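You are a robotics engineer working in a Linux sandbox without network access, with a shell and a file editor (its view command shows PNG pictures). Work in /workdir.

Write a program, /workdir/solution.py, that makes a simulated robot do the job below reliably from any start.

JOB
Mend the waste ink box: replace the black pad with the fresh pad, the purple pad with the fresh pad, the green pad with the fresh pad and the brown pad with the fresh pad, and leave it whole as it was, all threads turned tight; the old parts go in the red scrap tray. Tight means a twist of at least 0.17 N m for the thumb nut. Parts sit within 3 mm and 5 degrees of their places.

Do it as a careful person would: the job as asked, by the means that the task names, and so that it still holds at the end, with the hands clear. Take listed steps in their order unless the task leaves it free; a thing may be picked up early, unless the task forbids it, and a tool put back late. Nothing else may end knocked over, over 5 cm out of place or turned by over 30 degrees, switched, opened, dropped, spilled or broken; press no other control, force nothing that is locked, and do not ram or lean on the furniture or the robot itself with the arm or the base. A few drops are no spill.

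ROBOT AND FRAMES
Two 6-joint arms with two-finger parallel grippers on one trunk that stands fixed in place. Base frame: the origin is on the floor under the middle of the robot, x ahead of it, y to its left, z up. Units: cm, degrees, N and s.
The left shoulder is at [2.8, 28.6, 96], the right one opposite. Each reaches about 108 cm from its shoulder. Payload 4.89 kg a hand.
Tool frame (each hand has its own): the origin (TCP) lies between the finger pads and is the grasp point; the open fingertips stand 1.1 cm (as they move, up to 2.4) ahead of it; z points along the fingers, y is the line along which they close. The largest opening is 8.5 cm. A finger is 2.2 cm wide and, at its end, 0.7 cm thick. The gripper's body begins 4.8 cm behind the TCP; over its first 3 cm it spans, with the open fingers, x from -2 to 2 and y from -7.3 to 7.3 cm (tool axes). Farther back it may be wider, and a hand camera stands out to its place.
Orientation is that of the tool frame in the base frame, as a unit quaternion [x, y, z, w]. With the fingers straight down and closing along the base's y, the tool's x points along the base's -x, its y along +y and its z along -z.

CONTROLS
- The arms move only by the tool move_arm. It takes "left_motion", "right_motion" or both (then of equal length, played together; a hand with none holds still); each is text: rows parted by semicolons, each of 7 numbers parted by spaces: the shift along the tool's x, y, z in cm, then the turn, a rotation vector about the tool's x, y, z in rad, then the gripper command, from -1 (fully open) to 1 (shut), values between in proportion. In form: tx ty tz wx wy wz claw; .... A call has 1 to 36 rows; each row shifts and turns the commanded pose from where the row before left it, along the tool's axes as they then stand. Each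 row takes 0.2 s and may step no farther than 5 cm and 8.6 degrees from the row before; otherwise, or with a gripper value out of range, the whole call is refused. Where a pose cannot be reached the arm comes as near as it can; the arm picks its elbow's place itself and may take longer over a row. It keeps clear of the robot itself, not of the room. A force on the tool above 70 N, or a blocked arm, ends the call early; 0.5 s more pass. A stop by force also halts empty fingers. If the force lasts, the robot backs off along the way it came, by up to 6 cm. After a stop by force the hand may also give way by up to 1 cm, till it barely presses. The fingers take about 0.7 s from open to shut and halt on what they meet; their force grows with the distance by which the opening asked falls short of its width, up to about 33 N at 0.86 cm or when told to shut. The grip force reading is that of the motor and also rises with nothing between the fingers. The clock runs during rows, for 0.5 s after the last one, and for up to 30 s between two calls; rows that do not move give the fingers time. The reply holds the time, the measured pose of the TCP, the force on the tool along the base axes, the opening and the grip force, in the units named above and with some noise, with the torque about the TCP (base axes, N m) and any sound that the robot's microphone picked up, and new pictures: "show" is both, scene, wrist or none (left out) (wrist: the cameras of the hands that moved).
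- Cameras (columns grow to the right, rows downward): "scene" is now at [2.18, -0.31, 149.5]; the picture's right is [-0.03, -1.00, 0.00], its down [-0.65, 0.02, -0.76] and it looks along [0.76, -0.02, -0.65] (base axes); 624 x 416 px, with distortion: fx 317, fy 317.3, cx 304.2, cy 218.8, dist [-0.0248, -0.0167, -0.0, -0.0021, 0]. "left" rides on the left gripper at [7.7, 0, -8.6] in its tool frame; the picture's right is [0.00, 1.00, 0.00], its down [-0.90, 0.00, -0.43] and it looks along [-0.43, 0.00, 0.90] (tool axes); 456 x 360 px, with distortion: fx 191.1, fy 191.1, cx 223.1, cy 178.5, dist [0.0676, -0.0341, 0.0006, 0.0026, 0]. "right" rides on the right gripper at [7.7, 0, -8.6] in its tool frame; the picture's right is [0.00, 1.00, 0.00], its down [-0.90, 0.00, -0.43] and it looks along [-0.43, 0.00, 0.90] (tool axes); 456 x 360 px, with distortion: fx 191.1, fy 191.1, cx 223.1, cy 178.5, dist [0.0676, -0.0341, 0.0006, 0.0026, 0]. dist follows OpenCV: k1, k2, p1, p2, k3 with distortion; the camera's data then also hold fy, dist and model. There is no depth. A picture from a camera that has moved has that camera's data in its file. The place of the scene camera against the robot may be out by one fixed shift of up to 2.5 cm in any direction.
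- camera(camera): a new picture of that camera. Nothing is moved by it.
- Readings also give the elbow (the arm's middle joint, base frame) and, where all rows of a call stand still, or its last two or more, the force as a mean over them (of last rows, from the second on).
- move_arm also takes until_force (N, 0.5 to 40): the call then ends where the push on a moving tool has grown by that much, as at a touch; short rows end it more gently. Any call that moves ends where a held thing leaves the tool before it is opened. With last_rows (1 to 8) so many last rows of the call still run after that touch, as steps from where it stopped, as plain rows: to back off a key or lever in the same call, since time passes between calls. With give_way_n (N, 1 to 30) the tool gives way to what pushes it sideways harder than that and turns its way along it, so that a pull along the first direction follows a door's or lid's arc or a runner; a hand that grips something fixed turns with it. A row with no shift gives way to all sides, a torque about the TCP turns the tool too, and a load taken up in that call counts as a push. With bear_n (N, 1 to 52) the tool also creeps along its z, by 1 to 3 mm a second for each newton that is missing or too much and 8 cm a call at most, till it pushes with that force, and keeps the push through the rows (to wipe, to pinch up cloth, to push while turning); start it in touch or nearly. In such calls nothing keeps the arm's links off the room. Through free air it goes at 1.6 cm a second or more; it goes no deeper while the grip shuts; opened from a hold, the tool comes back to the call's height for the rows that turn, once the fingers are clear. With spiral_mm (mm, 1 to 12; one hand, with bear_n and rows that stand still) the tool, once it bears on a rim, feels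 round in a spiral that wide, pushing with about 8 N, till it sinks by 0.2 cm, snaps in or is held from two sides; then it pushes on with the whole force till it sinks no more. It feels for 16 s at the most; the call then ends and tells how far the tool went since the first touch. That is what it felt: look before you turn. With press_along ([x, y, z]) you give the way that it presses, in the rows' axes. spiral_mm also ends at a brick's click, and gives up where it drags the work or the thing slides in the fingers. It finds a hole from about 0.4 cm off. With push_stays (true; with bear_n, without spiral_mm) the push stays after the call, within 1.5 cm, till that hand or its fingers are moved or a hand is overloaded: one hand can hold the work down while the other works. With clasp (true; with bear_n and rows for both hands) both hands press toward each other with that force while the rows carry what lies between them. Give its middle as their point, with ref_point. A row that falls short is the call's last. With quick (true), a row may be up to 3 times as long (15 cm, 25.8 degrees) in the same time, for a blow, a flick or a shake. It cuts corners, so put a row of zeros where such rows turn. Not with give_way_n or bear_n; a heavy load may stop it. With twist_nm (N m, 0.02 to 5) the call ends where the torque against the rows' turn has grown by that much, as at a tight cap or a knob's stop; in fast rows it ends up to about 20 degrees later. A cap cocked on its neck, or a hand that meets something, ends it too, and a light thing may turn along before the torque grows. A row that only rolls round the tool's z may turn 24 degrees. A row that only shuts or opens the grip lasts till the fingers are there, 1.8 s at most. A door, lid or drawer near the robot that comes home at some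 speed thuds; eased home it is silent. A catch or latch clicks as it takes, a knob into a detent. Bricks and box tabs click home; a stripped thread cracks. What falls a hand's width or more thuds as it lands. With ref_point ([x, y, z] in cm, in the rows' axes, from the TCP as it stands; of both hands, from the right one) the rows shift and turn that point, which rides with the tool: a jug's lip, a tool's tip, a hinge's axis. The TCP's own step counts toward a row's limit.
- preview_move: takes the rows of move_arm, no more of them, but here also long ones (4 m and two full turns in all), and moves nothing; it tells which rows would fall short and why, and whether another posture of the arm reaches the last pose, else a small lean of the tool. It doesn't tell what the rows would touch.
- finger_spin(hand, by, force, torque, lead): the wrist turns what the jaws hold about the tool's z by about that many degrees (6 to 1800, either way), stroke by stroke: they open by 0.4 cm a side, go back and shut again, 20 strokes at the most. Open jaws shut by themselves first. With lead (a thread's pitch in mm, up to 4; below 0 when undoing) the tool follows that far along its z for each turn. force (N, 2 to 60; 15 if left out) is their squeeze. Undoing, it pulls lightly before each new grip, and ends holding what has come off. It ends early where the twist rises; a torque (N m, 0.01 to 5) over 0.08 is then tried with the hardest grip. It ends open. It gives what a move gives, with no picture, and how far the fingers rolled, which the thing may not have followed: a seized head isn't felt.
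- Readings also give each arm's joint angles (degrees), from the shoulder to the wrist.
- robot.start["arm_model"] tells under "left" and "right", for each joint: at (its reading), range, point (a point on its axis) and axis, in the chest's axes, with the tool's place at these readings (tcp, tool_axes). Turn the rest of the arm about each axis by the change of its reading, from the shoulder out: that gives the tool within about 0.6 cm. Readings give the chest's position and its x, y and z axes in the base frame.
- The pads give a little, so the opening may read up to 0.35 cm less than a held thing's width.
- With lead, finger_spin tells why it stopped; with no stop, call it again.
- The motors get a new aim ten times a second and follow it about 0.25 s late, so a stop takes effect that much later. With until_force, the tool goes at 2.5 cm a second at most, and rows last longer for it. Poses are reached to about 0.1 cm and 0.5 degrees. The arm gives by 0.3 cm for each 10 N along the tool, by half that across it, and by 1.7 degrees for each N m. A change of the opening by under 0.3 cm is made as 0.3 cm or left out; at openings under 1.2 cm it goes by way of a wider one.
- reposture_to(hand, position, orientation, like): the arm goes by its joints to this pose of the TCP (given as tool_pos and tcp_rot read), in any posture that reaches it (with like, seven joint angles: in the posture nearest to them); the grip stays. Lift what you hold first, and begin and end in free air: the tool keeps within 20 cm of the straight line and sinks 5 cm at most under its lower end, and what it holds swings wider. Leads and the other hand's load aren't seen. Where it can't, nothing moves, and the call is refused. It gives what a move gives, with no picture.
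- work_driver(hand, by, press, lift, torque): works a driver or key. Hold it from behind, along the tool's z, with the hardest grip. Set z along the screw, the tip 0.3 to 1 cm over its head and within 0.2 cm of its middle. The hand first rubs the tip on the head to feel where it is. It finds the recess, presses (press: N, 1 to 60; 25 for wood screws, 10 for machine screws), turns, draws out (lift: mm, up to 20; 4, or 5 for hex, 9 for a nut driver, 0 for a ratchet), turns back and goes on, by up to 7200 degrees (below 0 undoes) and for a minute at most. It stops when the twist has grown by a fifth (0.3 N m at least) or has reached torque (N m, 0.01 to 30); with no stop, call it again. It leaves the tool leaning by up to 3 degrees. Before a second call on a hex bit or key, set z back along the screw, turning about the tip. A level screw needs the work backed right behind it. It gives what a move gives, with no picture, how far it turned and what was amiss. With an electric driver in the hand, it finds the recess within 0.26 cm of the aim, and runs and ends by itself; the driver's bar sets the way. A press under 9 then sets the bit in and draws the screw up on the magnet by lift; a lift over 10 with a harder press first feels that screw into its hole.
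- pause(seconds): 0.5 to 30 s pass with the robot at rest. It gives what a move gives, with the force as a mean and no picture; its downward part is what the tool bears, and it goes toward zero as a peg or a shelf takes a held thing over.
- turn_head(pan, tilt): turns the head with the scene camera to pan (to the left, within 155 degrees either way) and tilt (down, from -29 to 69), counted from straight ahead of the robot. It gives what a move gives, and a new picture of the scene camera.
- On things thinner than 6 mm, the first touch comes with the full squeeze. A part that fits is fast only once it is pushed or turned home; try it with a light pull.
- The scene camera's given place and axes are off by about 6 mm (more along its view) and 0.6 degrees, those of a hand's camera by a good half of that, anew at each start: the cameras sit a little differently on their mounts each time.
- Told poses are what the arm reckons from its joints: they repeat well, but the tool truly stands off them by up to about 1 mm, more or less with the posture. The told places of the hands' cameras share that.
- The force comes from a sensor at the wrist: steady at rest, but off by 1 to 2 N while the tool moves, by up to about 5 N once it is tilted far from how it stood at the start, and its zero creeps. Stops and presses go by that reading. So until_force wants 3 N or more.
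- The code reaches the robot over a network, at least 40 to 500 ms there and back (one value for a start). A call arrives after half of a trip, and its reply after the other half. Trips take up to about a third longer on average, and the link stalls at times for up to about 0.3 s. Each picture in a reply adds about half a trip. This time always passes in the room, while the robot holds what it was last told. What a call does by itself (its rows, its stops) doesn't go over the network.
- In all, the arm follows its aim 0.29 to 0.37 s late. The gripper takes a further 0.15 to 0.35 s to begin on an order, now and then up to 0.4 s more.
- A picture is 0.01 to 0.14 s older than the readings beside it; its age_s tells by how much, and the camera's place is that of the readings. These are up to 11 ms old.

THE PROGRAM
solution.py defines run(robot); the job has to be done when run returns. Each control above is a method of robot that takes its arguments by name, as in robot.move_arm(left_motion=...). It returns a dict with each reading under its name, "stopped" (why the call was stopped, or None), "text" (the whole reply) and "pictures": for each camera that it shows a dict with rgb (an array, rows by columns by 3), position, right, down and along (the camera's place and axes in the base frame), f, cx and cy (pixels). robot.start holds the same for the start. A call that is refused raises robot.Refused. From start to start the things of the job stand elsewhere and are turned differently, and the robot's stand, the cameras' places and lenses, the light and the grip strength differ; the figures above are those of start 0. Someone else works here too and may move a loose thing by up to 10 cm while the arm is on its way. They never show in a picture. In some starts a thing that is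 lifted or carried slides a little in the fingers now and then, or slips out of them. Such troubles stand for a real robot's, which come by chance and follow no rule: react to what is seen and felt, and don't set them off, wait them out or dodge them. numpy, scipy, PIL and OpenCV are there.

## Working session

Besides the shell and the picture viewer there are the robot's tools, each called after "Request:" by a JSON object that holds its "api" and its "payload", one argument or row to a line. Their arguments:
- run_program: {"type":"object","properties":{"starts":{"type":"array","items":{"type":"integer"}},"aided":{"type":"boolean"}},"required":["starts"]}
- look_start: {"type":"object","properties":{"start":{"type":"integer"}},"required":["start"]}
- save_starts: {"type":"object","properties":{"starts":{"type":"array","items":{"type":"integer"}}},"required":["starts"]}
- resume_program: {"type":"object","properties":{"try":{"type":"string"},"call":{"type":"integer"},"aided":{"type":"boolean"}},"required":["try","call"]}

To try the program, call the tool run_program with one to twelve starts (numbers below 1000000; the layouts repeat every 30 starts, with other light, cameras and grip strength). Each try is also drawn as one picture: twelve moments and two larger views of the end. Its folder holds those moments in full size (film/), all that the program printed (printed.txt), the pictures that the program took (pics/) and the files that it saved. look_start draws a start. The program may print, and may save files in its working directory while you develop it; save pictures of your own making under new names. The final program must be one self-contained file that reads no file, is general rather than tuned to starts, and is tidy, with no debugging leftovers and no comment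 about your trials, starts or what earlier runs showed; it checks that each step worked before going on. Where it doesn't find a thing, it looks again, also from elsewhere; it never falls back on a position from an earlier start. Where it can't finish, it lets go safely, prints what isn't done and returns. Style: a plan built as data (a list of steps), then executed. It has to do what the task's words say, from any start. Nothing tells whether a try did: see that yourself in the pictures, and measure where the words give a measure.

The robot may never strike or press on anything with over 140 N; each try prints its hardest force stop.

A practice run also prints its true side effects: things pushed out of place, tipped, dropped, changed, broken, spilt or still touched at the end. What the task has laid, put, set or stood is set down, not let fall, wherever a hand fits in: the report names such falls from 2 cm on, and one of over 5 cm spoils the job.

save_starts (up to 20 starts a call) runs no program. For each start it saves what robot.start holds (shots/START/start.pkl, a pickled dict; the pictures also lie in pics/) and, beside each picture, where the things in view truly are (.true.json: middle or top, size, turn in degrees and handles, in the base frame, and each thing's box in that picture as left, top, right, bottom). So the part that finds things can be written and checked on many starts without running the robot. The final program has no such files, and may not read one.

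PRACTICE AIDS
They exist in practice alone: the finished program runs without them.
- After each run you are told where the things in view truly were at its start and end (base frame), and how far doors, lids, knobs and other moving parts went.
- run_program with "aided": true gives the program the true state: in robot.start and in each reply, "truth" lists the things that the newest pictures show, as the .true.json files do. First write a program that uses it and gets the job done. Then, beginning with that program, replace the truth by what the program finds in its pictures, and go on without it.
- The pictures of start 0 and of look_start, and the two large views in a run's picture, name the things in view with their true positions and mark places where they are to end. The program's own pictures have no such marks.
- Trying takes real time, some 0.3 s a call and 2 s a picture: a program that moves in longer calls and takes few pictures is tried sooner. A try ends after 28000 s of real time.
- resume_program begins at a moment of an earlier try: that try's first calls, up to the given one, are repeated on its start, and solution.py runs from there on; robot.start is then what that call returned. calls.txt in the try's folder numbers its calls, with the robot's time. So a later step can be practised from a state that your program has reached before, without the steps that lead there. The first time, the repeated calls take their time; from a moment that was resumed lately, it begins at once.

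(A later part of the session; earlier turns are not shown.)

```bash
cd /workdir; cat src/e_calib.py src/f_arm.py src/g_bench.py
```

```text
def calibrate(views, mount, height_known):
    """Finds together the box's frame and how the camera truly sits on the hand, from views of the shut box.

    Both go into the mount. Returns the share of the edges that were met."""
    doubt = np.array([2, 2, 1e-3 if height_known else 1, 0.05, 0.1, 0.1, 0.5, 0.5, 0.7, 0.007, 0.007, 0.007])
    corners, guess = COVER.corners, mount.frame

    def adopt(numbers):
        mount.frame, mount.fix = guess @ nudge([*numbers[:3], 0, 0, numbers[3]]), nudge(numbers[6:])
        return shift(*numbers[4:6]) @ COVER_SEAT

    # First each view by itself, as the camera may be off by more than edges can be followed.
    seen = []
    for view in views:
        frames = shift(*grid(*[np.arange(-1.8, 1.81, 0.3)] * 3))
        scores = (view.outline_match(COVER.coarse, "blue", frames @ COVER_SEAT)
                  + view.outline_match(NUT.coarse, "yellow", frames @ NUT_SEAT))
        _, pose = max((judge(view, COVER, "blue", frame @ COVER_SEAT, (0.5, 0.5, 0.5, 0.5, 0.5, 3))
                       for frame in best_apart(frames, scores, 4, 0.5)), key=lambda sighting: sighting[0])
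        seen.append(carry(inverse(view.pose) @ pose, corners))

    def gaps(numbers):
        cover = adopt(numbers)
        misses = [(carry(inverse(view.pose) @ cover, corners) - points) / 0.3 for view, points in zip(views, seen)]
        return np.concatenate([np.ravel(misses), numbers / doubt])

    def scene(numbers):
        cover = adopt(numbers)
        return ([(view, COVER.fine, cover, [Block(NUT_SEAT, NUT.size + 0.2)]) for view in views]
                + [(view, NUT.fine, NUT_SEAT, []) for view in views])

    first = least_squares(gaps, np.zeros(len(doubt)), x_scale=doubt, loss="soft_l1").x
    numbers, met = fit_edges(scene, doubt, (3.0, 2.0, 1.5, 1.5), first)
    adopt(numbers)
    return met


# ------------------------------------------------------------------ the arms

class Trouble(Exception):
    """Something didn't work out; the step may be tried again."""


class Arm(Mount):
    """One arm with its hand and camera. Poses are in the box's frame."""

    def __init__(self, robot, side, readings):
        super().__init__()
        self.robot, self.side, self.readings = robot, side, readings
        self.opening = WIDEST
        self.load = self.hold = None     # the thing in the hand, and its pose in the tool's frame
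        self.parked = False
        model = readings["arm_model"][side]
        point, axis = np.array(model["point"]), np.array(model["axis"])
        bones = point[[3, 4]] - point[[1, 3]]
        self.shoulder = point[0] + readings["chest position"]
        self.span = np.linalg.norm(np.cross(bones, axis[1]), axis=1).sum()
        self.sidestep = (point[5] - point[0]) @ axis[1]
        self.wrist_length = abs((point[6] - point[5]) @ axis[5])
        self.hand_length = abs((model["tcp"] - point[5]) @ axis[6])

    def reading(self, name):
        return self.readings[f"{self.side}_{name}"]

    @property
    def tool(self):
        told = shift(*self.reading("tool_pos"))
        told[:3, :3] = Rotation.from_quat(self.reading("tcp_rot")).as_matrix()
        return inverse(self.frame) @ told

    def posture(self, tools):
        """For tool poses: the stretch to spare, the last joint's angle, and the centres of the two wrist joints."""
        shoulder = carry(inverse(self.frame), self.shoulder[None])[0]
        outer = place_of(tools) - self.hand_length * tools[..., :3, 2]
        way = outer - shoulder
        pan = np.arctan2(way[..., 1], way[..., 0]) - np.arcsin(np.clip(self.sidestep / np.hypot(way[..., 0], way[..., 1]), -1, 1))
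        across = np.stack([-np.sin(pan), np.cos(pan), np.zeros_like(pan)], -1)
        link = np.cross(tools[..., :3, 2], across)
        link /= np.linalg.norm(link, axis=-1, keepdims=True) + 1e-9
        inner = outer - self.wrist_length * link
        spare = self.span - np.linalg.norm(inner - self.sidestep * across - shoulder, axis=-1)
        roll = np.degrees(np.arctan2((link * tools[..., :3, 1]).sum(-1), -(link * tools[..., :3, 0]).sum(-1)))
        return spare, roll, np.stack([outer, inner])

    def strain(self, tools, least=0.6):
        """About 0 where the poses are easy to reach, more where they are hard, infinite where they can't be had."""
        spare, roll, wrists = self.posture(tools)
        clear = np.min([block.distance(wrists) for block in BACKDROP], (0, 1)) > 6.5
        can = clear & (spare > least) & (np.abs(roll) < 152) & (np.abs(yaw_of(tools)) < 172)
        return np.where(can, ramp(spare, 3.0, 0.5) + 0.5 * (roll / 150) ** 2, np.inf)

    def skin(self):
        points = hand_skin(round(max(self.opening, self.reading("width")), 1))
        return np.vstack([points, carry(self.hold, self.load.kind.skin)]) if self.load else points

    def send(self, steps, **how):
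        """Plays rows of shifts and turns. Returns the reply."""
        claw = 1 - 2 * self.opening / WIDEST
        rows = ";".join(" ".join(f"{value:.5f}" for value in (*step, claw)) for step in steps)
        reply = self.robot.move_arm(**{f"{self.side}_motion": rows}, **how)
        self.readings.update(reply)
        if self.load and not self.grips():
            thing = self.load
            self.let_go()
            thing.lose()
            raise Trouble(f"the {thing.name} slipped out of the fingers")
        return reply

    def play(self, poses, **how):
        """Leads the tool through the poses. Returns why it was stopped, if it was."""
        for first in range(0, len(poses), 36):
            chain = np.concatenate([[self.tool], poses[first:first + 36]])
            steps = inverse(chain[:-1]) @ chain[1:]
            stopped = self.send(np.hstack([place_of(steps), Rotation.from_matrix(steps[:, :3, :3]).as_rotvec()]), **how)["stopped"]
            if stopped:
                return stopped
        return None

    def glide(self, end, stride=1.2, **how):
        return self.play(line(self.tool, end, stride), **how)

    def swing(self, degrees, stride=23.9, **how):
        """Turns the hand about its own axis, to the left as seen from above. Returns why it was stopped, if it was."""
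        count = max(1, int(np.ceil(abs(degrees) / stride)))
        return self.send([(0, 0, 0, 0, 0, -np.radians(degrees) / count)] * count, **how)["stopped"]

    def grip(self, opening):
        self.opening = min(opening, WIDEST)
        self.send(np.zeros((1, 6)))

    def grips(self):
        """Whether something holds the fingers apart: a hard thing by its width, a soft one by its push."""
        return self.reading("width") > self.opening + 0.25 or (self.opening > 0.5 and self.reading("grasp_force") > 2.0)

    def take(self, thing, hold):
        self.load, self.hold = thing, hold
        thing.held, thing.stuck, thing.sought = True, False, False

    def let_go(self):
        """Notes that the load is no longer held, and where it was last."""
        self.load.pose, self.load.held = self.tool @ self.hold, False
        self.load = self.hold = None

    def look(self):
        picture = self.send(np.zeros((1, 6)), show="wrist")["pictures"][self.side]
        view = View(picture, self, self.tool, self.reading("width"))
        view.balance(board_points(1.5))
        return view


# ------------------------------------------------------- planning the moves

TRAVEL_HEIGHT = 7.5                      # of the empty fingers over the board: above all that stands on it
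CARRY_HEIGHT = 4.7                       # of a load's underside: just above the pads
TILTS = [0, -7, 7, -14, 14, -21, 21, -28, 28, -35, 35, -45, 45, -55]

Goal = namedtuple("Goal", "places prices steepest tight", defaults=(56.0, False))
Move = namedtuple("Move", "price arm thing hold width opening place goal")


def grasps(thing):
    """Ways to grip a thing from above: its poses in the tool's frame, its widths with the fingers' openings, and prices."""
    ways = [grasps_along(thing, axis) for axis in range(3) if abs(thing.pose[2, axis]) > 0.57]
    return [np.concatenate(part) for part in zip(*ways)]


def grasps_along(thing, up):
    kind, order = thing.kind, [(up + 1) % 3, (up + 2) % 3, up]
    level = np.eye(4)[:, order + [3]] @ (UPRIGHT if thing.pose[2, up] > 0 else OVERTURNED)
    size = kind.size[order]
    yaw, tilt, style = grid(np.arange(0, 360, 30 if kind is NUT and up == 2 else 90), TILTS, range(len(kind.grips)))
    length, width = np.where(yaw % 180 == 0, size[:2, None], size[1::-1, None])
    yaw, tilt, style, length, width = (values[width < WIDEST - FINGER_ROOM] for values in (yaw, tilt, style, length, width))
    bite, off, spare, price = kind.grips[style].T
    if kind is NUT:                      # it is round, so the grip leans with the hand
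        ahead = bite - kind.size[2] / 2 + WHEEL_MIDDLE
        aims = shift(z=WHEEL_MIDDLE * (width > kind.size[2])) @ level @ tool_pose((0, 0, 0), yaw, tilt) @ shift(x=off * kind.size[0])
    else:
        ahead = (bite / 2 - FINGER_HALF * np.abs(np.sin(np.radians(tilt)))) / np.cos(np.radians(tilt))
        aims = level @ turn(2, yaw) @ shift(off * length, 0, (size[2] - bite) / 2) @ tool_pose((0, 0, 0), 0, tilt)
    tools = aims @ shift(z=ahead - fingertip(kind.gripped(width)))
    slope = np.degrees(np.arcsin(np.abs((thing.pose @ tools)[:, 2, 1])))
    spans = np.stack([width, width + spare], -1)
    fit = above_board(thing.pose @ tools, spans)
    return inverse(tools[fit]), spans[fit], (price + (tilt / 25) ** 2 + (slope / 8) ** 2)[fit]


def above_board(tools, spans):
    """Whether the fingertips stay off the board."""
    dip = np.abs(tools[:, 2, 0]) * FINGER_HALF + np.abs(tools[:, 2, 1]) * spans[:, 1] / 2
    return tools[:, 2, 3] + tools[:, 2, 2] * fingertip(spans[:, 0]) - dip > BOARD.margin


def route(arm, goal, blocks):
    """Tool poses that lead to the goal, or to just above it if it lies low: up, then across as low as is safe."""
    points, start = arm.skin(), arm.tool
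    stride, height = (3.0, CARRY_HEIGHT) if arm.load else (4.4, TRAVEL_HEIGHT)

    def lifted(poses, level):
        return raised(poses, np.maximum(level - carry(poses, points)[..., 2].min(-1), 0))

    def along(corners, level, step):
        return [lifted(line(a, b, step, 7.5), level) for a, b in zip(corners, corners[1:])]

    def swept(poses):
        """The points of the hand and its load, and of the load where it would hang after sliding in the fingers."""
        sunk = [carry(poses @ arm.hold, arm.load.kind.skin) - UP * 0.55 * arm.load.kind.grips[0, 0]] if arm.load else []
        return np.concatenate([carry(poses, points), *sunk], 1)

    for level, front in itertools.product(height + np.arange(0.0, 8.0, 0.55), (None, -6.5, -11.0)):
        corners = [lifted(start, level), lifted(goal, level)]
        if front is not None:
            corners[1:1] = [shift(x=min(0.0, front - pose[0, 3])) @ pose for pose in corners]
        trial = np.concatenate([corners[:1], *along(corners, level, 1.2)])
        if np.isfinite(arm.strain(trial[1:], least=0.0)).all() and room(swept(trial), blocks, 1.5).min() > 0.3:
            legs = [line(start, corners[0], 1.5), *along(corners, level, stride)]
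            legs = [leg for leg, before in zip(legs, [start, *corners]) if gap(before, leg[-1]) > 0.3 or len(leg) > 1] or legs[-1:]
            return np.concatenate([np.concatenate([leg, leg[-1:]]) for leg in legs])[:-1]
    raise Trouble("there is no free way for the hand")


class Bench:
    """What is known of the things, and how the arms can move them."""

    def __init__(self, arms):
        self.arms = arms
        self.nut = Thing("thumb nut", NUT, "yellow", NUT_SEAT, lost=False)
        self.cover = Thing("cover", COVER, "blue", COVER_SEAT, lost=False)
        self.tray = Thing("scrap tray", TRAY, "red")
        self.fresh = [Thing("fresh pad", PAD, "white") for _ in BAYS]
        self.old, self.bays = {}, {}     # by the old pads' colours, once the box is open
        self.snags = []                  # places where a load met something unseen

    def things(self):
        return [self.tray, self.cover, self.nut, *self.fresh, *self.old.values()]

    def lying(self):
        return [thing for thing in self.things() if not thing.lost and not thing.held]

    def blocks(self, without=None):
        return [BOARD, *BACKDROP, *FITTINGS, *[block for thing in self.lying() if thing is not without for block in thing.blocks()]]

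    def screens(self, without=None):
        """All that can hide a thing from a camera, but for the fingers."""
        return self.blocks(without) + [Block(arm.tool @ arm.hold, arm.load.kind.size + 0.6) for arm in self.arms if arm.load]

    def surface(self, spacing, without=None):
        """Points where a thing could come to rest: on the board, in the tray, or on the box and the other things."""
        points = board_points(spacing)
        solids = [thing.blocks()[0] for thing in self.lying() if thing is not without]
        for block in sorted(FITTINGS[:1] + solids, key=lambda block: block.high[2]):
            points[block.distance(points * (1, 1, 0) + UP * (block.low[2] + block.high[2]) / 2) < 0, 2] = block.high[2]
        return points

    def in_tray(self, thing):
        offset = place_of(inverse(self.tray.pose) @ thing.pose)
        return not thing.lost and not thing.held and (np.abs(offset) < TRAY.size / 2 + (-1.2, -1.2, 1.0)).all()

    def on_board(self, thing):
        return thing in self.lying() and thing.underside() < 1.0 and not thing.in_box() and not self.in_tray(thing)

    # Goals: the places where a thing may be put, each with a price.

    def free_places(self, thing, floor, yaws, rests):
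        """Poses in which the thing rests on one of the floor's points with room around it, and that room."""
        level, places, rooms = floor[0, 2], [], []
        doubtful = [block for other in self.things() if other.lost and other.pose is not None for block in other.blocks()]
        blocks = [block for block in self.blocks(thing) + doubtful + self.snags if block.high[2] > level + 0.25]
        for rest in rests:
            half = np.abs(rest[:3, :3]) @ thing.kind.size / 2
            frames = (shift(*floor.T)[:, None] @ turn(2, yaws)).reshape(-1, 4, 4)
            space = room(carry(frames, skin((*-half[:2], 0.3), (*half[:2], 0.3), 1.4)), blocks)
            places.append(frames[space > 0.35] @ shift(z=half[2]) @ rest)
            rooms.append(space[space > 0.35])
        return np.concatenate(places), np.concatenate(rooms)

    def aside(self, thing):
        """Somewhere on the board, out of the way of the other things."""
        places, space = self.free_places(thing, board_points(1.2), np.arange(-90, 91, 15 if thing.kind is COVER else 30), [thing.lie()])
        hub, wanted = (shift(0, -11, 0), 1.0) if thing.kind is NUT else (shift(-11, -5, 0), 1.8)
        return cheapest(places, 0.12 * gap(places, hub) + 1.5 * ramp(space, wanted, 0.3) + angle_between(places, thing.lie()) / 240)

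    def scrap(self, thing):
        """In the tray, close to its walls or to other pads so that there is room for all."""
        if self.tray.lost:
            raise Trouble("the scrap tray is no longer where it was")
        spots = np.stack(grid(np.arange(-7.0, 7.1, 0.7), np.arange(-4.9, 5.0, 0.7), [TRAY_FLOOR - TRAY.size[2] / 2]), -1)
        floor = carry(self.tray.pose, spots)
        heading = np.degrees(np.arctan2(self.tray.pose[1, 0], self.tray.pose[0, 0]))
        places, space = self.free_places(thing, floor, heading + np.arange(0, 360, 90), [thing.lie()])
        return cheapest(places, 0.5 * np.abs(space - 0.8) + 0.05 * gap(places, shift(-6, 0, 0)))

    def stopover(self, thing, rests, toward):
        """On the board in front of the box, to be gripped anew."""
        places, space = self.free_places(thing, board_points(2.0), np.arange(0, 360, 30), rests)
        hub = shift(-10, toward[1, 3] / 2, 0)
        return cheapest(places, 0.08 * gap(places, hub) + 1.5 * ramp(space, 2.5, 0.3) + 0.7 * np.abs(places[:, 1, 0]))

    @staticmethod
    def seat(pose, steepest=23.0):
        return lambda thing: Goal(pose @ thing.kind.twins, np.zeros(len(thing.kind.twins)), steepest, tight=True)

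    def stud(self, thing):
        """The cover's seat, or the start of the thread for the nut. What isn't upright goes on the board, a quarter turn nearer to it."""
        if thing.pose[2, 2] > 0.95:
            return (self.seat(COVER_SEAT) if thing.kind is COVER else self.seat(raised(NUT_SEAT, THREAD_START), steepest=2.0))(thing)
        if thing.kind is COVER:          # a hand can't turn it about its length, so it has to stand on end in between
            return self.stopover(thing, [UPRIGHT] if max(thing.pose[2, 2], abs(thing.pose[2, 1])) > 0.57 else SIDEWAYS[:2], thing.pose)
        return self.stopover(thing, [UPRIGHT] if thing.pose[2, 2] > -0.5 else SIDEWAYS, thing.pose)

    # Moves: which hand takes a thing how, and puts it where.

    def crowding(self, thing, tools, spans):
        """A price for how near the hand comes to other things; infinite where it would touch."""
        prices, blocks = np.zeros(len(tools)), self.blocks(thing)
        loose = [block for block in blocks if block.margin > 0.2]
        for width, opening in np.unique(spans, axis=0):
            alike = (spans == (width, opening)).all(1)
            points = carry(tools[alike], hand_skin(opening, thing.kind.gripped(width)))
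            prices[alike] = np.where(room(points, blocks, 1.0) > 0, ramp(room(points, loose, 1.5), 0.8, 0.0), np.inf)
        return prices

    def moves(self, thing, goal):
        """The moves that take a thing to its goal in one go, the better ones first."""
        places, place_prices, steepest, _ = goal(thing)
        if thing.held:
            arms = [arm for arm in self.arms if arm.load is thing]
            holds, prices = arms[0].hold[None], np.zeros(1)
            spans = thing.kind.size[np.abs(holds[0, 1, :3]).argmax()] + np.array([[0.0, FINGER_ROOM]])
        else:
            arms = self.arms
            holds, spans, prices = grasps(thing)
            prices = prices + self.crowding(thing, thing.pose @ inverse(holds), spans)
            prices = np.array([prices + reach_price(arm, thing.pose @ inverse(holds)) + 0.5 * arm.parked + (arm is not arms[0])
                               for arm in arms])
        prices = prices.reshape(len(arms), -1)
        steepness = np.degrees(np.arccos(np.clip(-places[:, 2, :3] @ holds[:, 2, :3].T, -1, 1)))
        who, where, how = np.nonzero(np.isfinite(prices)[:, None] & (steepness < steepest))
        ends = places[where] @ inverse(holds)[how]
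        totals = prices[who, how] + place_prices[where] + (steepness[where, how] / 25) ** 2
        totals[~above_board(ends, spans[how])] = np.inf
        for index, arm in enumerate(arms):
            totals[who == index] += reach_price(arm, ends[who == index])
        order = np.argsort(totals)[:min(np.isfinite(totals).sum(), 3000)]
        for first in range(0, len(order), 150):
            batch = order[first:first + 150]
            full = totals[batch] + self.crowding(thing, ends[batch], spans[how[batch]])
            for price, i in sorted(zip(full[np.isfinite(full)], batch[np.isfinite(full)])):
                yield Move(price, arms[who[i]], thing, holds[how[i]], *spans[how[i]], places[where[i]], goal)

    def best_move(self, thing, goal):
        return next(self.moves(thing, goal), None)

    def next_move(self, things, goal):
        """The best move that takes one of the things to the goal, or else one that makes way for it."""
        direct = [move for move in (self.best_move(thing, goal) for thing in things) if move]
        if direct:
            return min(direct, key=lambda move: move.price)
        fallback = None
        for thing in things:
            for move in self.preparations(thing, goal):
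                if self.after(move, thing, goal):
                    return move
                if not fallback and (move.thing is thing or gap(move.thing.pose, thing.pose) < 6) and gap(move.place, move.thing.pose) > 4:
                    fallback = move
        if not fallback:
            for thing in things:
                thing.lose()
            raise Trouble(f"no hand can move the {things[0].name}")
        return fallback

    def preparations(self, thing, goal):
        """Moves that may help a thing to its goal: itself to where it can be gripped anew, or another out of its way."""
        for toward in goal(thing).places[:1]:
            for rests in ([UPRIGHT, OVERTURNED] if thing.kind is PAD else [UPRIGHT], [thing.lie()]):
                yield from varied(self.moves(thing, lambda it, rests=rests, toward=toward: self.stopover(it, rests, toward)), 8)
        others = [other for other in self.lying() if other not in (thing, self.tray) and not other.in_box()]
        for other in sorted(others, key=lambda it: gap(it.pose, thing.pose)):
            yield from varied(self.moves(other, self.scrap if other in self.old.values() else self.aside), 6)

    def after(self, move, thing, goal):
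        """The best move of a thing to the goal once this move is made."""
        before, move.thing.pose = move.thing.pose, move.place
        onward = self.best_move(thing, goal)
        move.thing.pose = before
        return onward


def varied(moves, count):
    """The first few moves that end in different places."""
    places = []
    for move in moves:
        if not any(gap(move.place, other) < 3 and angle_between(move.place, other @ move.thing.kind.twins).min() < 20 for other in places):
            places.append(move.place)
            yield move
            if len(places) == count:
                return


def cheapest(places, prices, count=900):
    order = np.argsort(prices)[:count]
    return Goal(places[order], prices[order])


def reach_price(arm, tools):
    """The strain of an arm at these poses and on the way down to them."""
    return np.maximum(arm.strain(tools), arm.strain(raised(tools, 6.0)))
```

```bash
cd /workdir; cat src/g_watch.py src/i_plan.py
```

```text
# ------------------------------------------------- keeping track of the things

# How far a pose may be off before it is refined: along x, y and z, then about them.
IN_PLACE, RESTING = (0.3, 0.3, 0.05, 0, 0, 4), (0.5, 0.5, 0.1, 0, 0, 6)
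LEANING, WEDGED = (0.5, 0.5, 0.4, 7, 7, 7), (0.3, 0.15, 0.3, 2, 6, 2)


def in_range(view, points):
    """Whether the camera is near enough to the points, and high enough over them, to tell what lies there."""
    sight = place_of(view.pose) - points
    distance = np.linalg.norm(sight, axis=-1)
    return (distance < 45.0) & (sight[..., 2] > 0.55 * distance)


def share_seen(view, kind, pose, blocks=()):
    _, _, facing, seen = view.facing_edges(kind.coarse, pose, blocks)
    return seen.sum() / facing.sum()


def handicap(view, thing, poses):
    """How much better a picture has to match in poses that are unlikely or easily mistaken:
    against what lies beyond the board, on top of something, or where the thing has been missed before."""
    eye, points = place_of(view.pose), carry(poses, thing.kind.corners * 0.8)
    behind = (eye + (points - eye) * eye[2] / (eye[2] - points[..., 2:]))[..., :2]
    off_board = ((behind < BOARD_LOW) | (behind > BOARD_HIGH)).any(-1).mean(-1)
    perched = poses[..., 2, 3] - thing.kind.height(poses) / 2 > 1.0
    return 0.3 * off_board + 0.15 * perched + 0.1 * sum(gap(poses, phantom) < 1.0 for phantom in thing.phantoms)


def best_sighting(bench, view, thing, within=np.inf):
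    """Where a picture best shows the like of a thing, within some distance of its last place. Returns (merit, pose)."""
    kind, colour, blocks = thing.kind, thing.colour, bench.screens(thing)
    others = [other for other in bench.lying() if other is not thing]
    solids = FITTINGS[:1] + [block for other in others for block in other.blocks()]

    def near(points, distance):
        close = thing.pose is None or np.linalg.norm((points - place_of(thing.pose))[:, :2], axis=1) < distance
        return points[in_range(view, points) & close]

    def tried(poses, doubt, solids, penalty=0.0):
        seen = sightings(view, kind, colour, poses, doubt, blocks, handicap=lambda poses: handicap(view, thing, poses))
        if kind is NUT:
            seen += [judge(view, kind, colour, pose @ OVERTURNED, doubt, blocks) for _, pose in seen]
        return [(merit - handicap(view, thing, pose) - penalty, pose) for merit, pose in seen
                if share_seen(view, kind, pose) > 0.7 and room(carry(pose, kind.skin * 0.6)[None], solids)[0] > -0.3]

    yaws = np.arange(0, 180, min(9.0, 60 / kind.size.max()))
    flat = resting_poses(view, kind, colour, near(bench.surface(0.3, thing), within), kind.rests, yaws, blocks)
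    found = [(0.0, None)] + tried(flat, RESTING, solids)
    if thing.pose is not None:
        seats = [seat for seat in kind.seats if len(near(place_of(seat)[None], within)) and not any(other.sits(seat) for other in others)]
        for seat in seats:
            found += [judge(view, kind, colour, seat, IN_PLACE, blocks)]
            found += tried(wedged_in(seat), WEDGED, solids[1:], 0.05) if kind is PAD else []
        if (thing.lost or thing.sought) and max(merit for merit, _ in found) < CERTAIN:
            floor = near(np.unique(np.vstack([board_points(0.5), bench.surface(0.5, thing)]), axis=0), 7.0)
            found += tried(resting_poses(view, kind, colour, floor, kind.leans, np.arange(0, 360, 15.0), blocks), LEANING, solids, 0.08)
    return max(found, key=lambda sighting: sighting[0])


def likeliest_spot(bench, views, thing):
    """The point over the board around which the pictures agree in showing a thing's colour; None if there is none."""
    points = np.concatenate([board_points(0.7) + UP * height for height in np.arange(0.7, 7.5, 0.7)])
    seen = np.array([view.shows(points, bench.screens(thing)) & in_range(view, points) for view in views])
    shown = np.array([sample(view.tint(thing.colour)[1], view.pixels(points)) for view in views])
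    votes = (shown * seen).sum(0) / (seen.sum(0) + 0.5)
    points, votes = points[votes > 0.7], votes[votes > 0.7]
    if not len(points):
        return None
    near = np.linalg.norm(points[:, None] - points, axis=-1) < thing.kind.size.max() * 0.7
    return points[near[(near @ votes).argmax()]].mean(0)


def free_sighting(bench, views, thing, spot):
    """How a thing lies near a spot, at whatever height and slant, from several pictures. Returns (merit, pose)."""
    kind, colour, dice = thing.kind, thing.colour, np.random.default_rng(0)
    blocks = [block for block in bench.screens(thing) if block.distance(spot) < kind.size.max() and block.high[2] > 1.0]
    best = shift(*spot)[None]
    for spread in np.geomspace(1.0, 0.03, 10):
        poses = np.repeat(best, 2400 // len(best), 0)
        poses[:, :3, 3] += dice.normal(0, spread * (0.6 + kind.size.max() / 10), (len(poses), 3))
        poses[:, :3, :3] = poses[:, :3, :3] @ Rotation.from_rotvec(dice.normal(0, spread ** 1.3 * 1.5, (len(poses), 3))).as_matrix()
        poses = np.concatenate([best, poses[poses[:, 2, 3] > kind.height(poses) / 2 - 0.6]])
        scores = sum(view.colour_match(kind.coarse, colour, poses, blocks) + view.outline_match(kind.coarse, colour, poses, blocks) for view in views)
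        best = np.array(best_apart(poses, scores, 12, 0.8))
    found = []
    for pose in np.concatenate([best[:4], best[:4] @ OVERTURNED]):
        pose = settle(views, kind.fine, pose, LEANING, blocks)
        found.append((np.mean([appraise(view, kind, colour, pose, blocks) for view in views]), pose))
    merit, pose = max(found, key=lambda sighting: sighting[0])
    for view in views if kind is COVER else ():
        pose = right_side_out(view, pose, blocks)
    return merit, pose


def strayed(thing, pose):
    """Whether a pose differs from the thing's known one by more than pictures do."""
    return gap(pose, thing.pose) > 0.6 or angle_between(pose, thing.pose @ thing.kind.twins).min() > (20 if thing.kind is NUT else 8)


def recheck(bench, view, thing, exactly):
    """Checks in a picture whether a thing is still in its place."""
    kind, blocks = thing.kind, bench.screens(thing)
    merit, pose = judge(view, kind, thing.colour, thing.pose, IN_PLACE, blocks)
    if merit < GOOD:
        nearby = best_sighting(bench, view, thing, within=3.5)
        if nearby[0] > max(FOUND, merit + 0.12):
            merit, pose = nearby
    own, red = (view.colour_match(kind.fine, colour, thing.pose, blocks) for colour in (thing.colour, "red"))
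    if merit > STILL_THERE:
        if exactly or strayed(thing, pose):
            thing.find(pose, merit)
    elif kind is not PAD or (red > 0.5 if bench.in_tray(thing) else own < 0.5):
        thing.lose()


def watch_tray(bench, view):
    """Checks the tray's place in a picture, and seeks it if it is lost; what lay in it has gone along."""
    tray, blocks = bench.tray, bench.screens(bench.tray)
    if not tray.lost and in_range(view, place_of(tray.pose)):
        match, seen = tray_match(view, tray.pose, blocks)
        if (match[seen > 0.4] < 0.12).any():
            tray.lose()
    pose = tray_sighting(view, blocks) if tray.lost else None
    if pose is not None:
        before, contents = tray.pose, [pad for pad in bench.old.values() if bench.in_tray(pad)]
        tray.find(pose)
        if contents and strayed(tray, before):
            for pad in contents:
                pad.pose = tray.pose @ inverse(before) @ pad.pose


def review(bench, view, target=None):
    """Checks the target and the loose things that a picture should show, and seeks lost ones. Tells whether any is in a new place."""
    before = {thing: thing.pose for thing in bench.things() if thing.pose is not None}
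    watch_tray(bench, view)
    for thing in bench.lying():
        shown = in_range(view, place_of(thing.pose)) and share_seen(view, thing.kind, thing.pose, bench.screens(thing)) > 0.7
        if thing is not bench.tray and not thing.stuck and (thing is target or (shown and not thing.in_box())):
            recheck(bench, view, thing, exactly=thing is target)
    missing = [thing for thing in bench.things() if (thing.lost or thing.sought) and thing is not bench.tray]
    for thing in sorted(missing, key=lambda it: it.merit):
        merit, pose = best_sighting(bench, view, thing)
        if merit > max(FOUND, thing.merit):
            alike = [other for other in missing if other.lost and other.colour == thing.colour] if thing.lost else [thing]
            min(alike, key=lambda it: np.inf if it.pose is None else gap(it.pose, pose)).find(pose, merit)
    return any(strayed(thing, pose) for thing, pose in before.items())


def regauge(bench, view, arm):
    """Checks in a picture how the load sits in the fingers. Tells whether it has slid."""
    thing, tool, blocks = arm.load, arm.tool, bench.blocks()
    kind, doubt = thing.kind, (0.25, 0.05, 0.25, 0, 3, 0)
    if kind is PAD:
        kind = Kind(np.where(np.abs(arm.hold[1, :3]) > 0.7, arm.reading("width"), PAD.size), cuboid, 0.35)
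    drop, sideways, swing = grid(np.arange(0.0, 1.7, 0.2), np.arange(-0.9, 1.0, 0.3), np.arange(-30.0, 31.0, 5.0))
    poses = raised(tool @ shift(x=sideways) @ turn(1, swing) @ arm.hold, -drop)
    before, _ = judge(view, kind, thing.colour, tool @ arm.hold, doubt, blocks, tool)
    merit, pose = sightings(view, kind, thing.colour, poses, doubt, blocks, frame=tool)[0]
    slid = merit > max(GOOD, before + 0.25) and (gap(pose, tool @ arm.hold) > 0.8 or angle_between(pose, tool @ arm.hold) > 10)
    if slid:
        arm.hold = inverse(tool) @ pose
    return slid


# ------------------------------------------------------------------ the plan

OLD_COLOURS = ["black", "purple", "green", "brown"]
ATTEMPTS = 6

Step = namedtuple("Step", "aim action check about", defaults=((),))

PLAN = [
    Step("find the box", Job.find_box, Job.box_found),
    Step("measure the box from the nearer hand", Job.gauge, Job.is_gauged, (0,)),
    Step("measure the box from the other hand", Job.gauge, Job.is_gauged, (1,)),
    Step("find the tray and the fresh pads", Job.find_all, Job.all_found),
    Step("take the thumb nut off", Job.take_nut_off, Job.nut_off),
    Step("take the cover off", Job.take_cover_off, Job.cover_off),
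    Step("tell the old pads apart", Job.tell_pads_apart, Job.pads_told_apart),
    *[step for colour in OLD_COLOURS for step in (
        Step(f"put the {colour} pad in the scrap tray", Job.scrap_pad, Job.pad_scrapped, (colour,)),
        Step(f"fit a fresh pad in place of the {colour} one", Job.fit_pad, Job.pad_fitted, (colour,)))],
    Step("put the cover on", Job.put_cover_on, Job.cover_on),
    Step("screw the thumb nut on tight", Job.screw_nut_on, Job.nut_tight),
    Step("see that the old pads lie in the tray", Job.inspect_tray, Job.tray_inspected),
    Step("take the hands clear", Job.clear_hands, Job.hands_clear),
]


def run(robot):
    job = Job(robot)
    for index, step in enumerate(PLAN):
        if not job.carry_out(step):
            job.give_up()
            print("Not done: " + "; ".join(step.aim for step in PLAN[index:-1]) + ".")
            return
    print("The box is mended.")
```

```bash
cd /workdir; cat src/h_job.py
```

```text
# ------------------------------------------------------------------- the job

TOUCH = 3.5                              # N
NUT_GRIP = 2.0                           # height of the TCP over the nut's middle while it is turned
STROKE = 280.0
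LEAST_TWIST, AIMED_TWIST = 0.22, 0.29    # N m; both leave a margin over the 0.17 that is asked
PARKING = {"left": (50.0, 42.0, 105.0), "right": (50.0, -42.0, 105.0)}
HEAD_TURNS = [(0, 42), (-25, 42), (25, 42), (0, 30)]
LOOKOUTS = [(8, 0), (-19, 0), (22, 0), (-4, 50), (16, -50), (-16, -50)]     # along the board, and the hand's yaw
SEARCH_VARIANTS = [(0, 0, 21.5), (4, 25, 15.0), (-4, -25, 15.0)]            # changes to these, and the hand's distance


class Job:
    def __init__(self, robot):
        self.robot = robot
        readings = dict(robot.start)
        self.arms = [Arm(robot, side, readings) for side in PARKING]
        self.bench = Bench(self.arms)
        self.gauged = []
        self.vain_searches = 0
        self.located = self.threaded = self.tight = self.inspected = False

    # Getting about.

    def park(self, arm):
        if arm.parked:
            return
        pose = inverse(arm.frame) @ tool_pose(PARKING[arm.side])
        arm.play(route(arm, pose, self.bench.blocks()) if self.located else line(arm.tool, pose, 4.4))
        if gap(arm.tool, pose) > 3.0:
            raise Trouble(f"the {arm.side} arm didn't get clear")
        arm.parked = True

    def go(self, arm, goal):
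        """Brings the tool to the goal, or over it if it lies low, with the other arm out of the way."""
        for other in self.arms:
            if other is not arm:
                self.park(other)
        arm.parked = False
        path = route(arm, goal, self.bench.blocks())
        if arm.play(path) or gap(arm.tool, path[-1]) > 0.8:
            arm.send(np.zeros((4, 6)))
            raise Trouble(f"the {arm.side} hand was held up on its way")

    def lower(self, arm, end, slow=0.0, beyond=0.0):
        """Lowers the tool to a pose, the last part slowly, till it touches. Returns how far above the pose it is."""
        arm.glide(raised(end, arm.tool[2, 3] - end[2, 3]))
        brake = raised(end, min(slow, arm.tool[2, 3] - end[2, 3]))
        arm.play(np.concatenate([line(arm.tool, brake, 0.5), line(brake, raised(end, -beyond), 0.17)]), until_force=TOUCH)
        return arm.tool[2, 3] - end[2, 3]

    def rise(self, arm):
        """Straight up, till the hand and its load are above the things on the board."""
        low = carry(arm.tool, arm.skin())[:, 2].min()
        cover = self.bench.cover.pose
        height = CARRY_HEIGHT if arm.load else max(TRAVEL_HEIGHT, cover[2, 3] + COVER.height(cover) / 2 + 1.0)
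        if low < height - 0.3:
            arm.glide(raised(arm.tool, height - low), 0.8)

    def viewpoint(self, arm, target, distance, yaw, leans):
        """A tool pose that points at the target, leaning no more than the arm needs; None if there is none."""
        way = target - carry(inverse(arm.frame), arm.shoulder[None])[0]
        heading = np.degrees(np.arctan2(way[1], way[0]))
        poses = tool_pose(target, heading, leans) @ turn(2, heading - yaw) @ shift(z=-distance)
        fit = np.isfinite(arm.strain(poses, least=1.5)) & (room(carry(poses, hand_skin(WIDEST)), self.bench.blocks()) > 1.0)
        return poses[fit.argmax()] if fit.any() else None

    def look_at(self, target, distance, yaw=0.0, arms=None):
        """A picture of the target, by the hand that is at work if it can take it."""
        for steepest, arm in itertools.product((25.0, 41.0), arms or sorted(self.gauged, key=lambda arm: arm.parked)):
            pose = self.viewpoint(arm, np.array(target, float), distance, yaw, np.arange(8.0 * (distance > 15), steepest, 4.0))
            if pose is not None:
                self.go(arm, pose)
                arm.opening = WIDEST
                return arm.look()
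        raise Trouble("no hand can look there")

    def search(self, needed=()):
        """Looks over the board till it has found the needed things, and those lost lately: first where they last were.

        After a search in vain, the next one is made from other places."""
        wanted = [thing for thing in self.bench.things() if thing.sought or (thing.lost and thing in needed)]
        stations = [([thing], thing.pose[1, 3], 0, 14.0) for thing in wanted if thing.pose is not None and thing.kind is not TRAY]
        aside, turned, height = SEARCH_VARIANTS[self.vain_searches % len(SEARCH_VARIANTS)]
        views = []
        for things, along, yaw, distance in stations + [(wanted, *lookout, height) for lookout in LOOKOUTS]:
            if any(thing.lost or thing.sought for thing in things):
                views.append(self.look_at((-2.0, np.clip(along + aside, -24, 24), 0.0), distance, yaw + turned))
                review(self.bench, views[-1])
        self.vain_searches += any(thing.lost or thing.sought for thing in wanted)
        for thing in wanted:
            doubtful, thing.sought = thing.lost or thing.sought, False
            if thing.kind is not TRAY and (doubtful or thing.leans()):
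                self.examine(thing, likeliest_spot(self.bench, views, thing) if doubtful else place_of(thing.pose))

    def examine(self, thing, spot):
        """Looks closely, from three sides, at how a thing lies that is aslant or hard to make out."""
        if spot is not None:
            views = [self.look_at(spot, 9.0, yaw) for yaw in (-60.0, 0.0, 60.0)]
            merit, pose = free_sighting(self.bench, views, thing, spot)
            if merit > FOUND and (thing.lost or thing.leans() or (merit > thing.merit and strayed(thing, pose))):
                thing.find(pose, merit)
                thing.sought = False

    # Picking up and putting down.

    def bring(self, things, goal):
        """Takes one of the things to the goal; by way of the board, or making room first, if one move won't do."""
        for _ in range(8):
            self.search([self.bench.tray] + (things if all(thing.lost for thing in things) else []))
            present = [thing for thing in things if not thing.lost]
            if not present or self.bench.tray.lost:
                raise Trouble(f"the {self.bench.tray.name if present else things[0].name} is nowhere to be seen")
            move = self.bench.next_move(present, goal)
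            if self.pick(move):
                self.put(move)
                if move.thing in things and move.goal == goal:
                    return
        raise Trouble(f"the {things[0].name} can't be brought to its place")

    def pick(self, move):
        """Grips the thing and lifts it. Tells False, with nothing touched, if things are no longer where they were."""
        arm, thing = move.arm, move.thing
        self.go(arm, thing.pose @ inverse(move.hold))
        arm.opening = move.opening
        if review(self.bench, arm.look(), thing) or thing.lost:
            return False
        if self.lower(arm, thing.pose @ inverse(move.hold)) > 0.3:
            self.back_off(arm, thing, f"the fingers met something over the {thing.name}")
        # The cover is so long that the fingers would shut on it just as well if it had been shifted meanwhile.
        if thing.kind is COVER and judge(arm.look(), COVER, thing.colour, thing.pose, IN_PLACE, self.bench.blocks(thing))[0] < STILL_THERE:
            self.back_off(arm, thing, f"the {thing.name} is no longer where it was")
        offset = place_of(inverse(arm.tool) @ thing.pose) - place_of(move.hold)
        arm.grip(move.width * thing.kind.pinch)
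        if not arm.grips() or arm.reading("width") > move.width + 0.3:
            arm.grip(move.opening)
            self.back_off(arm, thing, f"the fingers didn't shut on the {thing.name} as they should")
        arm.take(thing, shift(*offset * (1, 0, 1)) @ move.hold)
        self.rise(arm)
        return True

    def back_off(self, arm, thing, reason):
        self.rise(arm)
        thing.lose()
        raise Trouble(reason)

    def put(self, move):
        """Carries the load to the move's place, or to another of its goal if things have changed; sets it down and looks at it."""
        arm, thing, tries = move.arm, move.thing, 0
        for _ in range(5):
            self.go(arm, move.place @ inverse(arm.hold))
            view = arm.look()
            if not any([regauge(self.bench, view, arm), review(self.bench, view)]):
                if self.set_down(move):
                    review(self.bench, arm.look(), thing)
                    return
                tries += 1
            move = self.bench.best_move(thing, move.goal)
            if move is None or tries == 2:
                break
        raise Trouble(f"the {thing.name} can't be set down in its place")

    def set_down(self, move):
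        """Lowers the load, feeling for the way into a tight place, and lets go if it gets down. Tells whether it did."""
        arm, thing, tight = move.arm, move.thing, move.goal(move.thing).tight
        end = move.place @ inverse(arm.hold)
        left, before = self.lower(arm, end, slow=2.8 if tight else 1.2, beyond=0.5), np.inf
        while tight and 0.4 < left < min(before - 0.15, 3.6):
            arm.send(np.zeros((2, 6)), bear_n=6, spiral_mm=4, press_along=[round(-float(value), 4) for value in arm.tool[2, :3]])
            left, before = arm.tool[2, 3] - end[2, 3], left
        if left < (thing.kind.slack if tight else 1.8):
            arm.let_go()
            thing.pose = move.place
            arm.grip(move.opening)
        elif not tight:
            self.bench.snags.append(Block(move.place, thing.kind.size))
        self.rise(arm)
        return not arm.load

    def free_hands(self):
        """Sets down on the board whatever a hand still holds."""
        for arm in self.arms:
            if arm.load:
                here = arm.tool
                move = self.bench.best_move(arm.load, lambda it: self.bench.stopover(it, [it.lie()], here))
                if move is None:
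                    raise Trouble(f"there is no room to set the {arm.load.name} down")
                self.put(move)

    # The thumb nut on its stud.

    def feel_nut(self, arm, doubt):
        """Touches the top of the nut with the fingertips; returns how far it lies above its seat."""
        opening = 1.2
        end = tool_pose((0, 0, STUD_TOP + fingertip(opening)))
        self.go(arm, raised(end, doubt + 0.5))
        arm.grip(opening)
        left = self.lower(arm, end, slow=doubt, beyond=min(doubt, 1.2))
        self.rise(arm)
        if left < 0.2 - min(doubt, 1.2):
            raise Trouble("the top of the nut can't be felt")
        return left

    def grip_nut(self, arm, rise, yaw, opening):
        """Opens the fingers round the nut on its stud, swings the hand to the yaw, and grips."""
        pose = tool_pose(place_of(NUT_SEAT) + UP * (rise + NUT_GRIP), yaw)
        if gap(arm.tool, pose) > 1.0:
            self.go(arm, pose)
            arm.grip(NUT.size[0] + FINGER_ROOM)
            if self.lower(arm, pose) > 0.3:
                self.back_off(arm, self.bench.nut, "the fingers don't go down round the nut")
        else:
            arm.grip(NUT.size[0] + 1.1)
            arm.swing(yaw - yaw_of(arm.tool))
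            arm.glide(pose)
        arm.grip(opening)
        if not arm.grips() or arm.reading("width") < NUT.size[0] - 0.6:
            arm.grip(NUT.size[0] + FINGER_ROOM)
            self.back_off(arm, self.bench.nut, "the nut isn't between the fingers")

    def stroke_middle(self, arm):
        """The yaw at which the wrist is in the middle of its range, over the stud."""
        return arm.posture(tool_pose((0, 0, 8)))[1]

    def nut_on_stud(self):
        nut = self.bench.nut
        x, y, rise = place_of(nut.pose) - place_of(NUT_SEAT)
        return not nut.lost and np.hypot(x, y) < 0.4 and rise < THREAD_START + 0.35 and nut.pose[2, 2] > 0.9

    def nut_is_fast(self, arm):
        """Pulls lightly at the gripped nut."""
        return bool(arm.glide(raised(arm.tool, 0.6), 0.1, until_force=5.0))

    def tighten(self, arm):
        """Turns the seated nut on in small steps, with the hardest grip. Returns the greatest twist felt."""
        self.grip_nut(arm, 0.0, self.stroke_middle(arm) + 60.0, 0.0)
        twists = []
        while len(twists) < 40 and (not twists or twists[-1] < AIMED_TWIST):
            arm.swing(-3.0)
            twists.append(arm.reading("torque")[2])
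        arm.grip(NUT.size[0] + FINGER_ROOM)
        self.rise(arm)
        return max(twists) - arm.reading("torque")[2]

    # The steps. Each has a check that tells whether it is done.

    def find_box(self):
        """Finds the box roughly with the head's camera, then better from a hand."""
        for arm in self.arms:
            self.park(arm)
        floor = np.stack(grid(np.arange(-8, 6, 0.35), np.arange(-7, 7, 0.35), [RIM_HEIGHT]), -1)
        for head in [None, *HEAD_TURNS]:
            reply = self.robot.turn_head(pan=head[0], tilt=head[1]) if head else self.robot.camera(camera="scene")
            for frame in box_guesses(View(reply["pictures"]["scene"], Mount())):
                for arm in self.arms:
                    arm.frame = frame
                self.arms.sort(key=lambda arm: -arm.posture(tool_pose((0, 0, 10)))[0])
                view = self.look_at((-2.0, 0.0, 0.0), 21.5, arms=self.arms[:1])
                poses = resting_poses(view, COVER, "blue", floor, COVER.rests, np.arange(-30.0, 31.0, 3.0))
                for merit, pose in sightings(view, COVER, "blue", poses, (0.5, 0.5, 0.7, 0, 0, 6))[:1]:
                    if merit > FOUND:
                        for arm in self.arms:
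                            arm.frame = frame @ raised(pose, COVER_SEAT[2, 3] - pose[2, 3]) @ inverse(COVER_SEAT)
                        self.located = True
                        return
                self.park(self.arms[0])

    def box_found(self):
        return self.located

    def gauge(self, rank):
        """Measures the box's frame for one hand, and that hand's camera, from several sides; the first hand also feels its height."""
        if not self.located:
            self.find_box()
        arm = self.arms[rank]
        arm.frame, arm.fix = self.arms[0].frame, np.eye(4)
        views = [self.look_at((-2.0, 0.0, 0.0), 21.5, arms=[arm])]
        views += [self.look_at((0.0, 0.0, RIM_HEIGHT), 9.0, yaw, [arm]) for yaw in (-80.0, 0.0, 80.0)]
        met = calibrate(views, arm, height_known=rank > 0)
        if rank == 0 and met > FOUND:
            arm.frame = arm.frame @ shift(z=self.feel_nut(arm, 1.5))
            met = calibrate(views, arm, height_known=True)
        if met < FOUND:
            self.located = rank > 0
            raise Trouble("the box doesn't look as it should")
        self.gauged.append(arm)

    def is_gauged(self, rank):
        return self.arms[rank] in self.gauged

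    def find_all(self):
        self.search(self.bench.things())

    def all_found(self):
        return not any(thing.lost for thing in self.bench.things())

    def take_nut_off(self):
        arm, nut = self.arms[0], self.bench.nut
        if not self.nut_on_stud():
            self.bring([nut], self.bench.aside)
            return
        for count in range(14):
            rise = min(count * PITCH * STROKE / 360, THREAD_START)
            self.grip_nut(arm, rise, self.stroke_middle(arm) - STROKE / 2, 1.6 if count == 0 else 1.95)
            arm.swing(STROKE)
            if not self.nut_is_fast(arm):
                break
        else:
            raise Trouble("the nut doesn't come off")
        arm.grip(NUT.size[0] * NUT.pinch)
        arm.take(nut, inverse(tool_pose(UP * NUT_GRIP)))
        arm.glide(raised(arm.tool, 1.0), 0.5)
        move = self.bench.best_move(nut, self.bench.aside)
        if move is None:
            raise Trouble("there is no room for the nut")
        self.put(move)

    def nut_off(self):
        return self.bench.on_board(self.bench.nut)

    def take_cover_off(self):
        self.bring([self.bench.cover], self.bench.aside)

    def cover_off(self):
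        return self.bench.on_board(self.bench.cover) and not self.bench.cover.leans()

    def tell_pads_apart(self):
        """Finds the bay of each old pad by its colour."""
        for yaw, distance in ((0.0, 10.0), (40.0, 13.0), (-40.0, 13.0)):
            view = self.look_at((0.0, 0.0, RIM_HEIGHT), distance, yaw)
            blocks = self.bench.blocks() + [Block(bay, PAD.size) for bay in BAYS]
            match = np.array([view.colour_match(PAD.fine, colour, BAYS, blocks) for colour in OLD_COLOURS])
            order = max(itertools.permutations(range(len(BAYS))), key=lambda bays: match[range(len(bays)), bays].sum())
            if np.sort(match[range(len(order)), order])[1] > 0.3:
                for colour, bay in zip(OLD_COLOURS, order):
                    self.bench.bays[colour] = BAYS[bay]
                    self.bench.old[colour] = Thing(f"{colour} pad", PAD, colour, BAYS[bay], lost=False, stuck=True)
                return

    def pads_told_apart(self):
        return bool(self.bench.old)

    def scrap_pad(self, colour):
        self.bring([self.bench.old[colour]], self.bench.scrap)

    def pad_scrapped(self, colour):
        return self.bench.in_tray(self.bench.old[colour])

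    def fit_pad(self, colour):
        spare = [pad for pad in self.bench.fresh if not any(pad.sits(bay) for bay in BAYS)]
        astray = [pad for pad in spare if not pad.lost and not self.bench.on_board(pad)]
        self.bring(astray or spare, self.bench.seat(self.bench.bays[colour]))

    def pad_fitted(self, colour):
        return any(pad.sits(self.bench.bays[colour]) for pad in self.bench.fresh)

    def put_cover_on(self):
        self.bring([self.bench.cover], self.bench.stud)

    def cover_on(self):
        return self.bench.cover.sits(COVER_SEAT)

    def screw_nut_on(self):
        arm, nut = self.arms[0], self.bench.nut
        for _ in range(3):
            if not self.nut_on_stud():
                self.threaded = False
                self.bring([nut], self.bench.stud)
        if self.nut_on_stud():
            rise = self.feel_nut(arm, 1.6)
            # Upside down, the nut slides past the start of the thread without being turned.
            nut.stuck = not self.threaded and rise < THREAD_START / 2
            nut.pose = NUT_SEAT @ OVERTURNED if nut.stuck else raised(NUT_SEAT, rise)
        if not self.nut_on_stud():
            raise Trouble("the nut doesn't sit right on its stud")
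        self.threaded = True
        for count in range(16):
            rise = max(nut.pose[2, 3] - NUT_SEAT[2, 3] - count * PITCH * STROKE / 360, 0.0)
            self.grip_nut(arm, rise, self.stroke_middle(arm) + STROKE / 2, 1.95)
            arm.glide(raised(arm.tool, -0.1))
            if arm.swing(-STROKE, 14.0, twist_nm=0.08):
                break
        else:
            raise Trouble("the nut doesn't run down its thread")
        twist = self.tighten(arm)
        nut.pose = raised(NUT_SEAT, self.feel_nut(arm, 0.8))
        self.tight = twist > LEAST_TWIST and gap(nut.pose, NUT_SEAT) < 0.2

    def nut_tight(self):
        return self.tight

    def inspect_tray(self):
        """Looks at the tray once more, and puts back any old pad that is no longer in it."""
        review(self.bench, self.look_at((-2.0, self.bench.tray.pose[1, 3], 0.0), 14.0))
        self.search()
        for colour in OLD_COLOURS:
            if not self.pad_scrapped(colour):
                self.scrap_pad(colour)
        self.inspected = True

    def tray_inspected(self):
        return self.inspected and all(self.pad_scrapped(colour) for colour in OLD_COLOURS)

    def clear_hands(self):
        for arm in self.arms:
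            self.park(arm)

    def hands_clear(self):
        return all(arm.parked and not arm.load for arm in self.arms)

    # Working through the plan.

    def carry_out(self, step):
        """Works at a step till its check holds, first putting right what a mishap has left. Tells whether it holds."""
        for attempt in range(ATTEMPTS + 1):
            try:
                self.free_hands()
                self.search()
                if step.check(self, *step.about):
                    return True
                if attempt < ATTEMPTS:
                    step.action(self, *step.about)
            except (Trouble, self.robot.Refused) as trouble:
                print(f"While trying to {step.aim}: {trouble}")
        return False

    def give_up(self):
        """Leaves the hands empty and out of the way, as far as that can be done."""
        for action in (self.free_hands, self.clear_hands):
            try:
                action()
            except (Trouble, self.robot.Refused) as trouble:
                print(f"While giving up: {trouble}")
```

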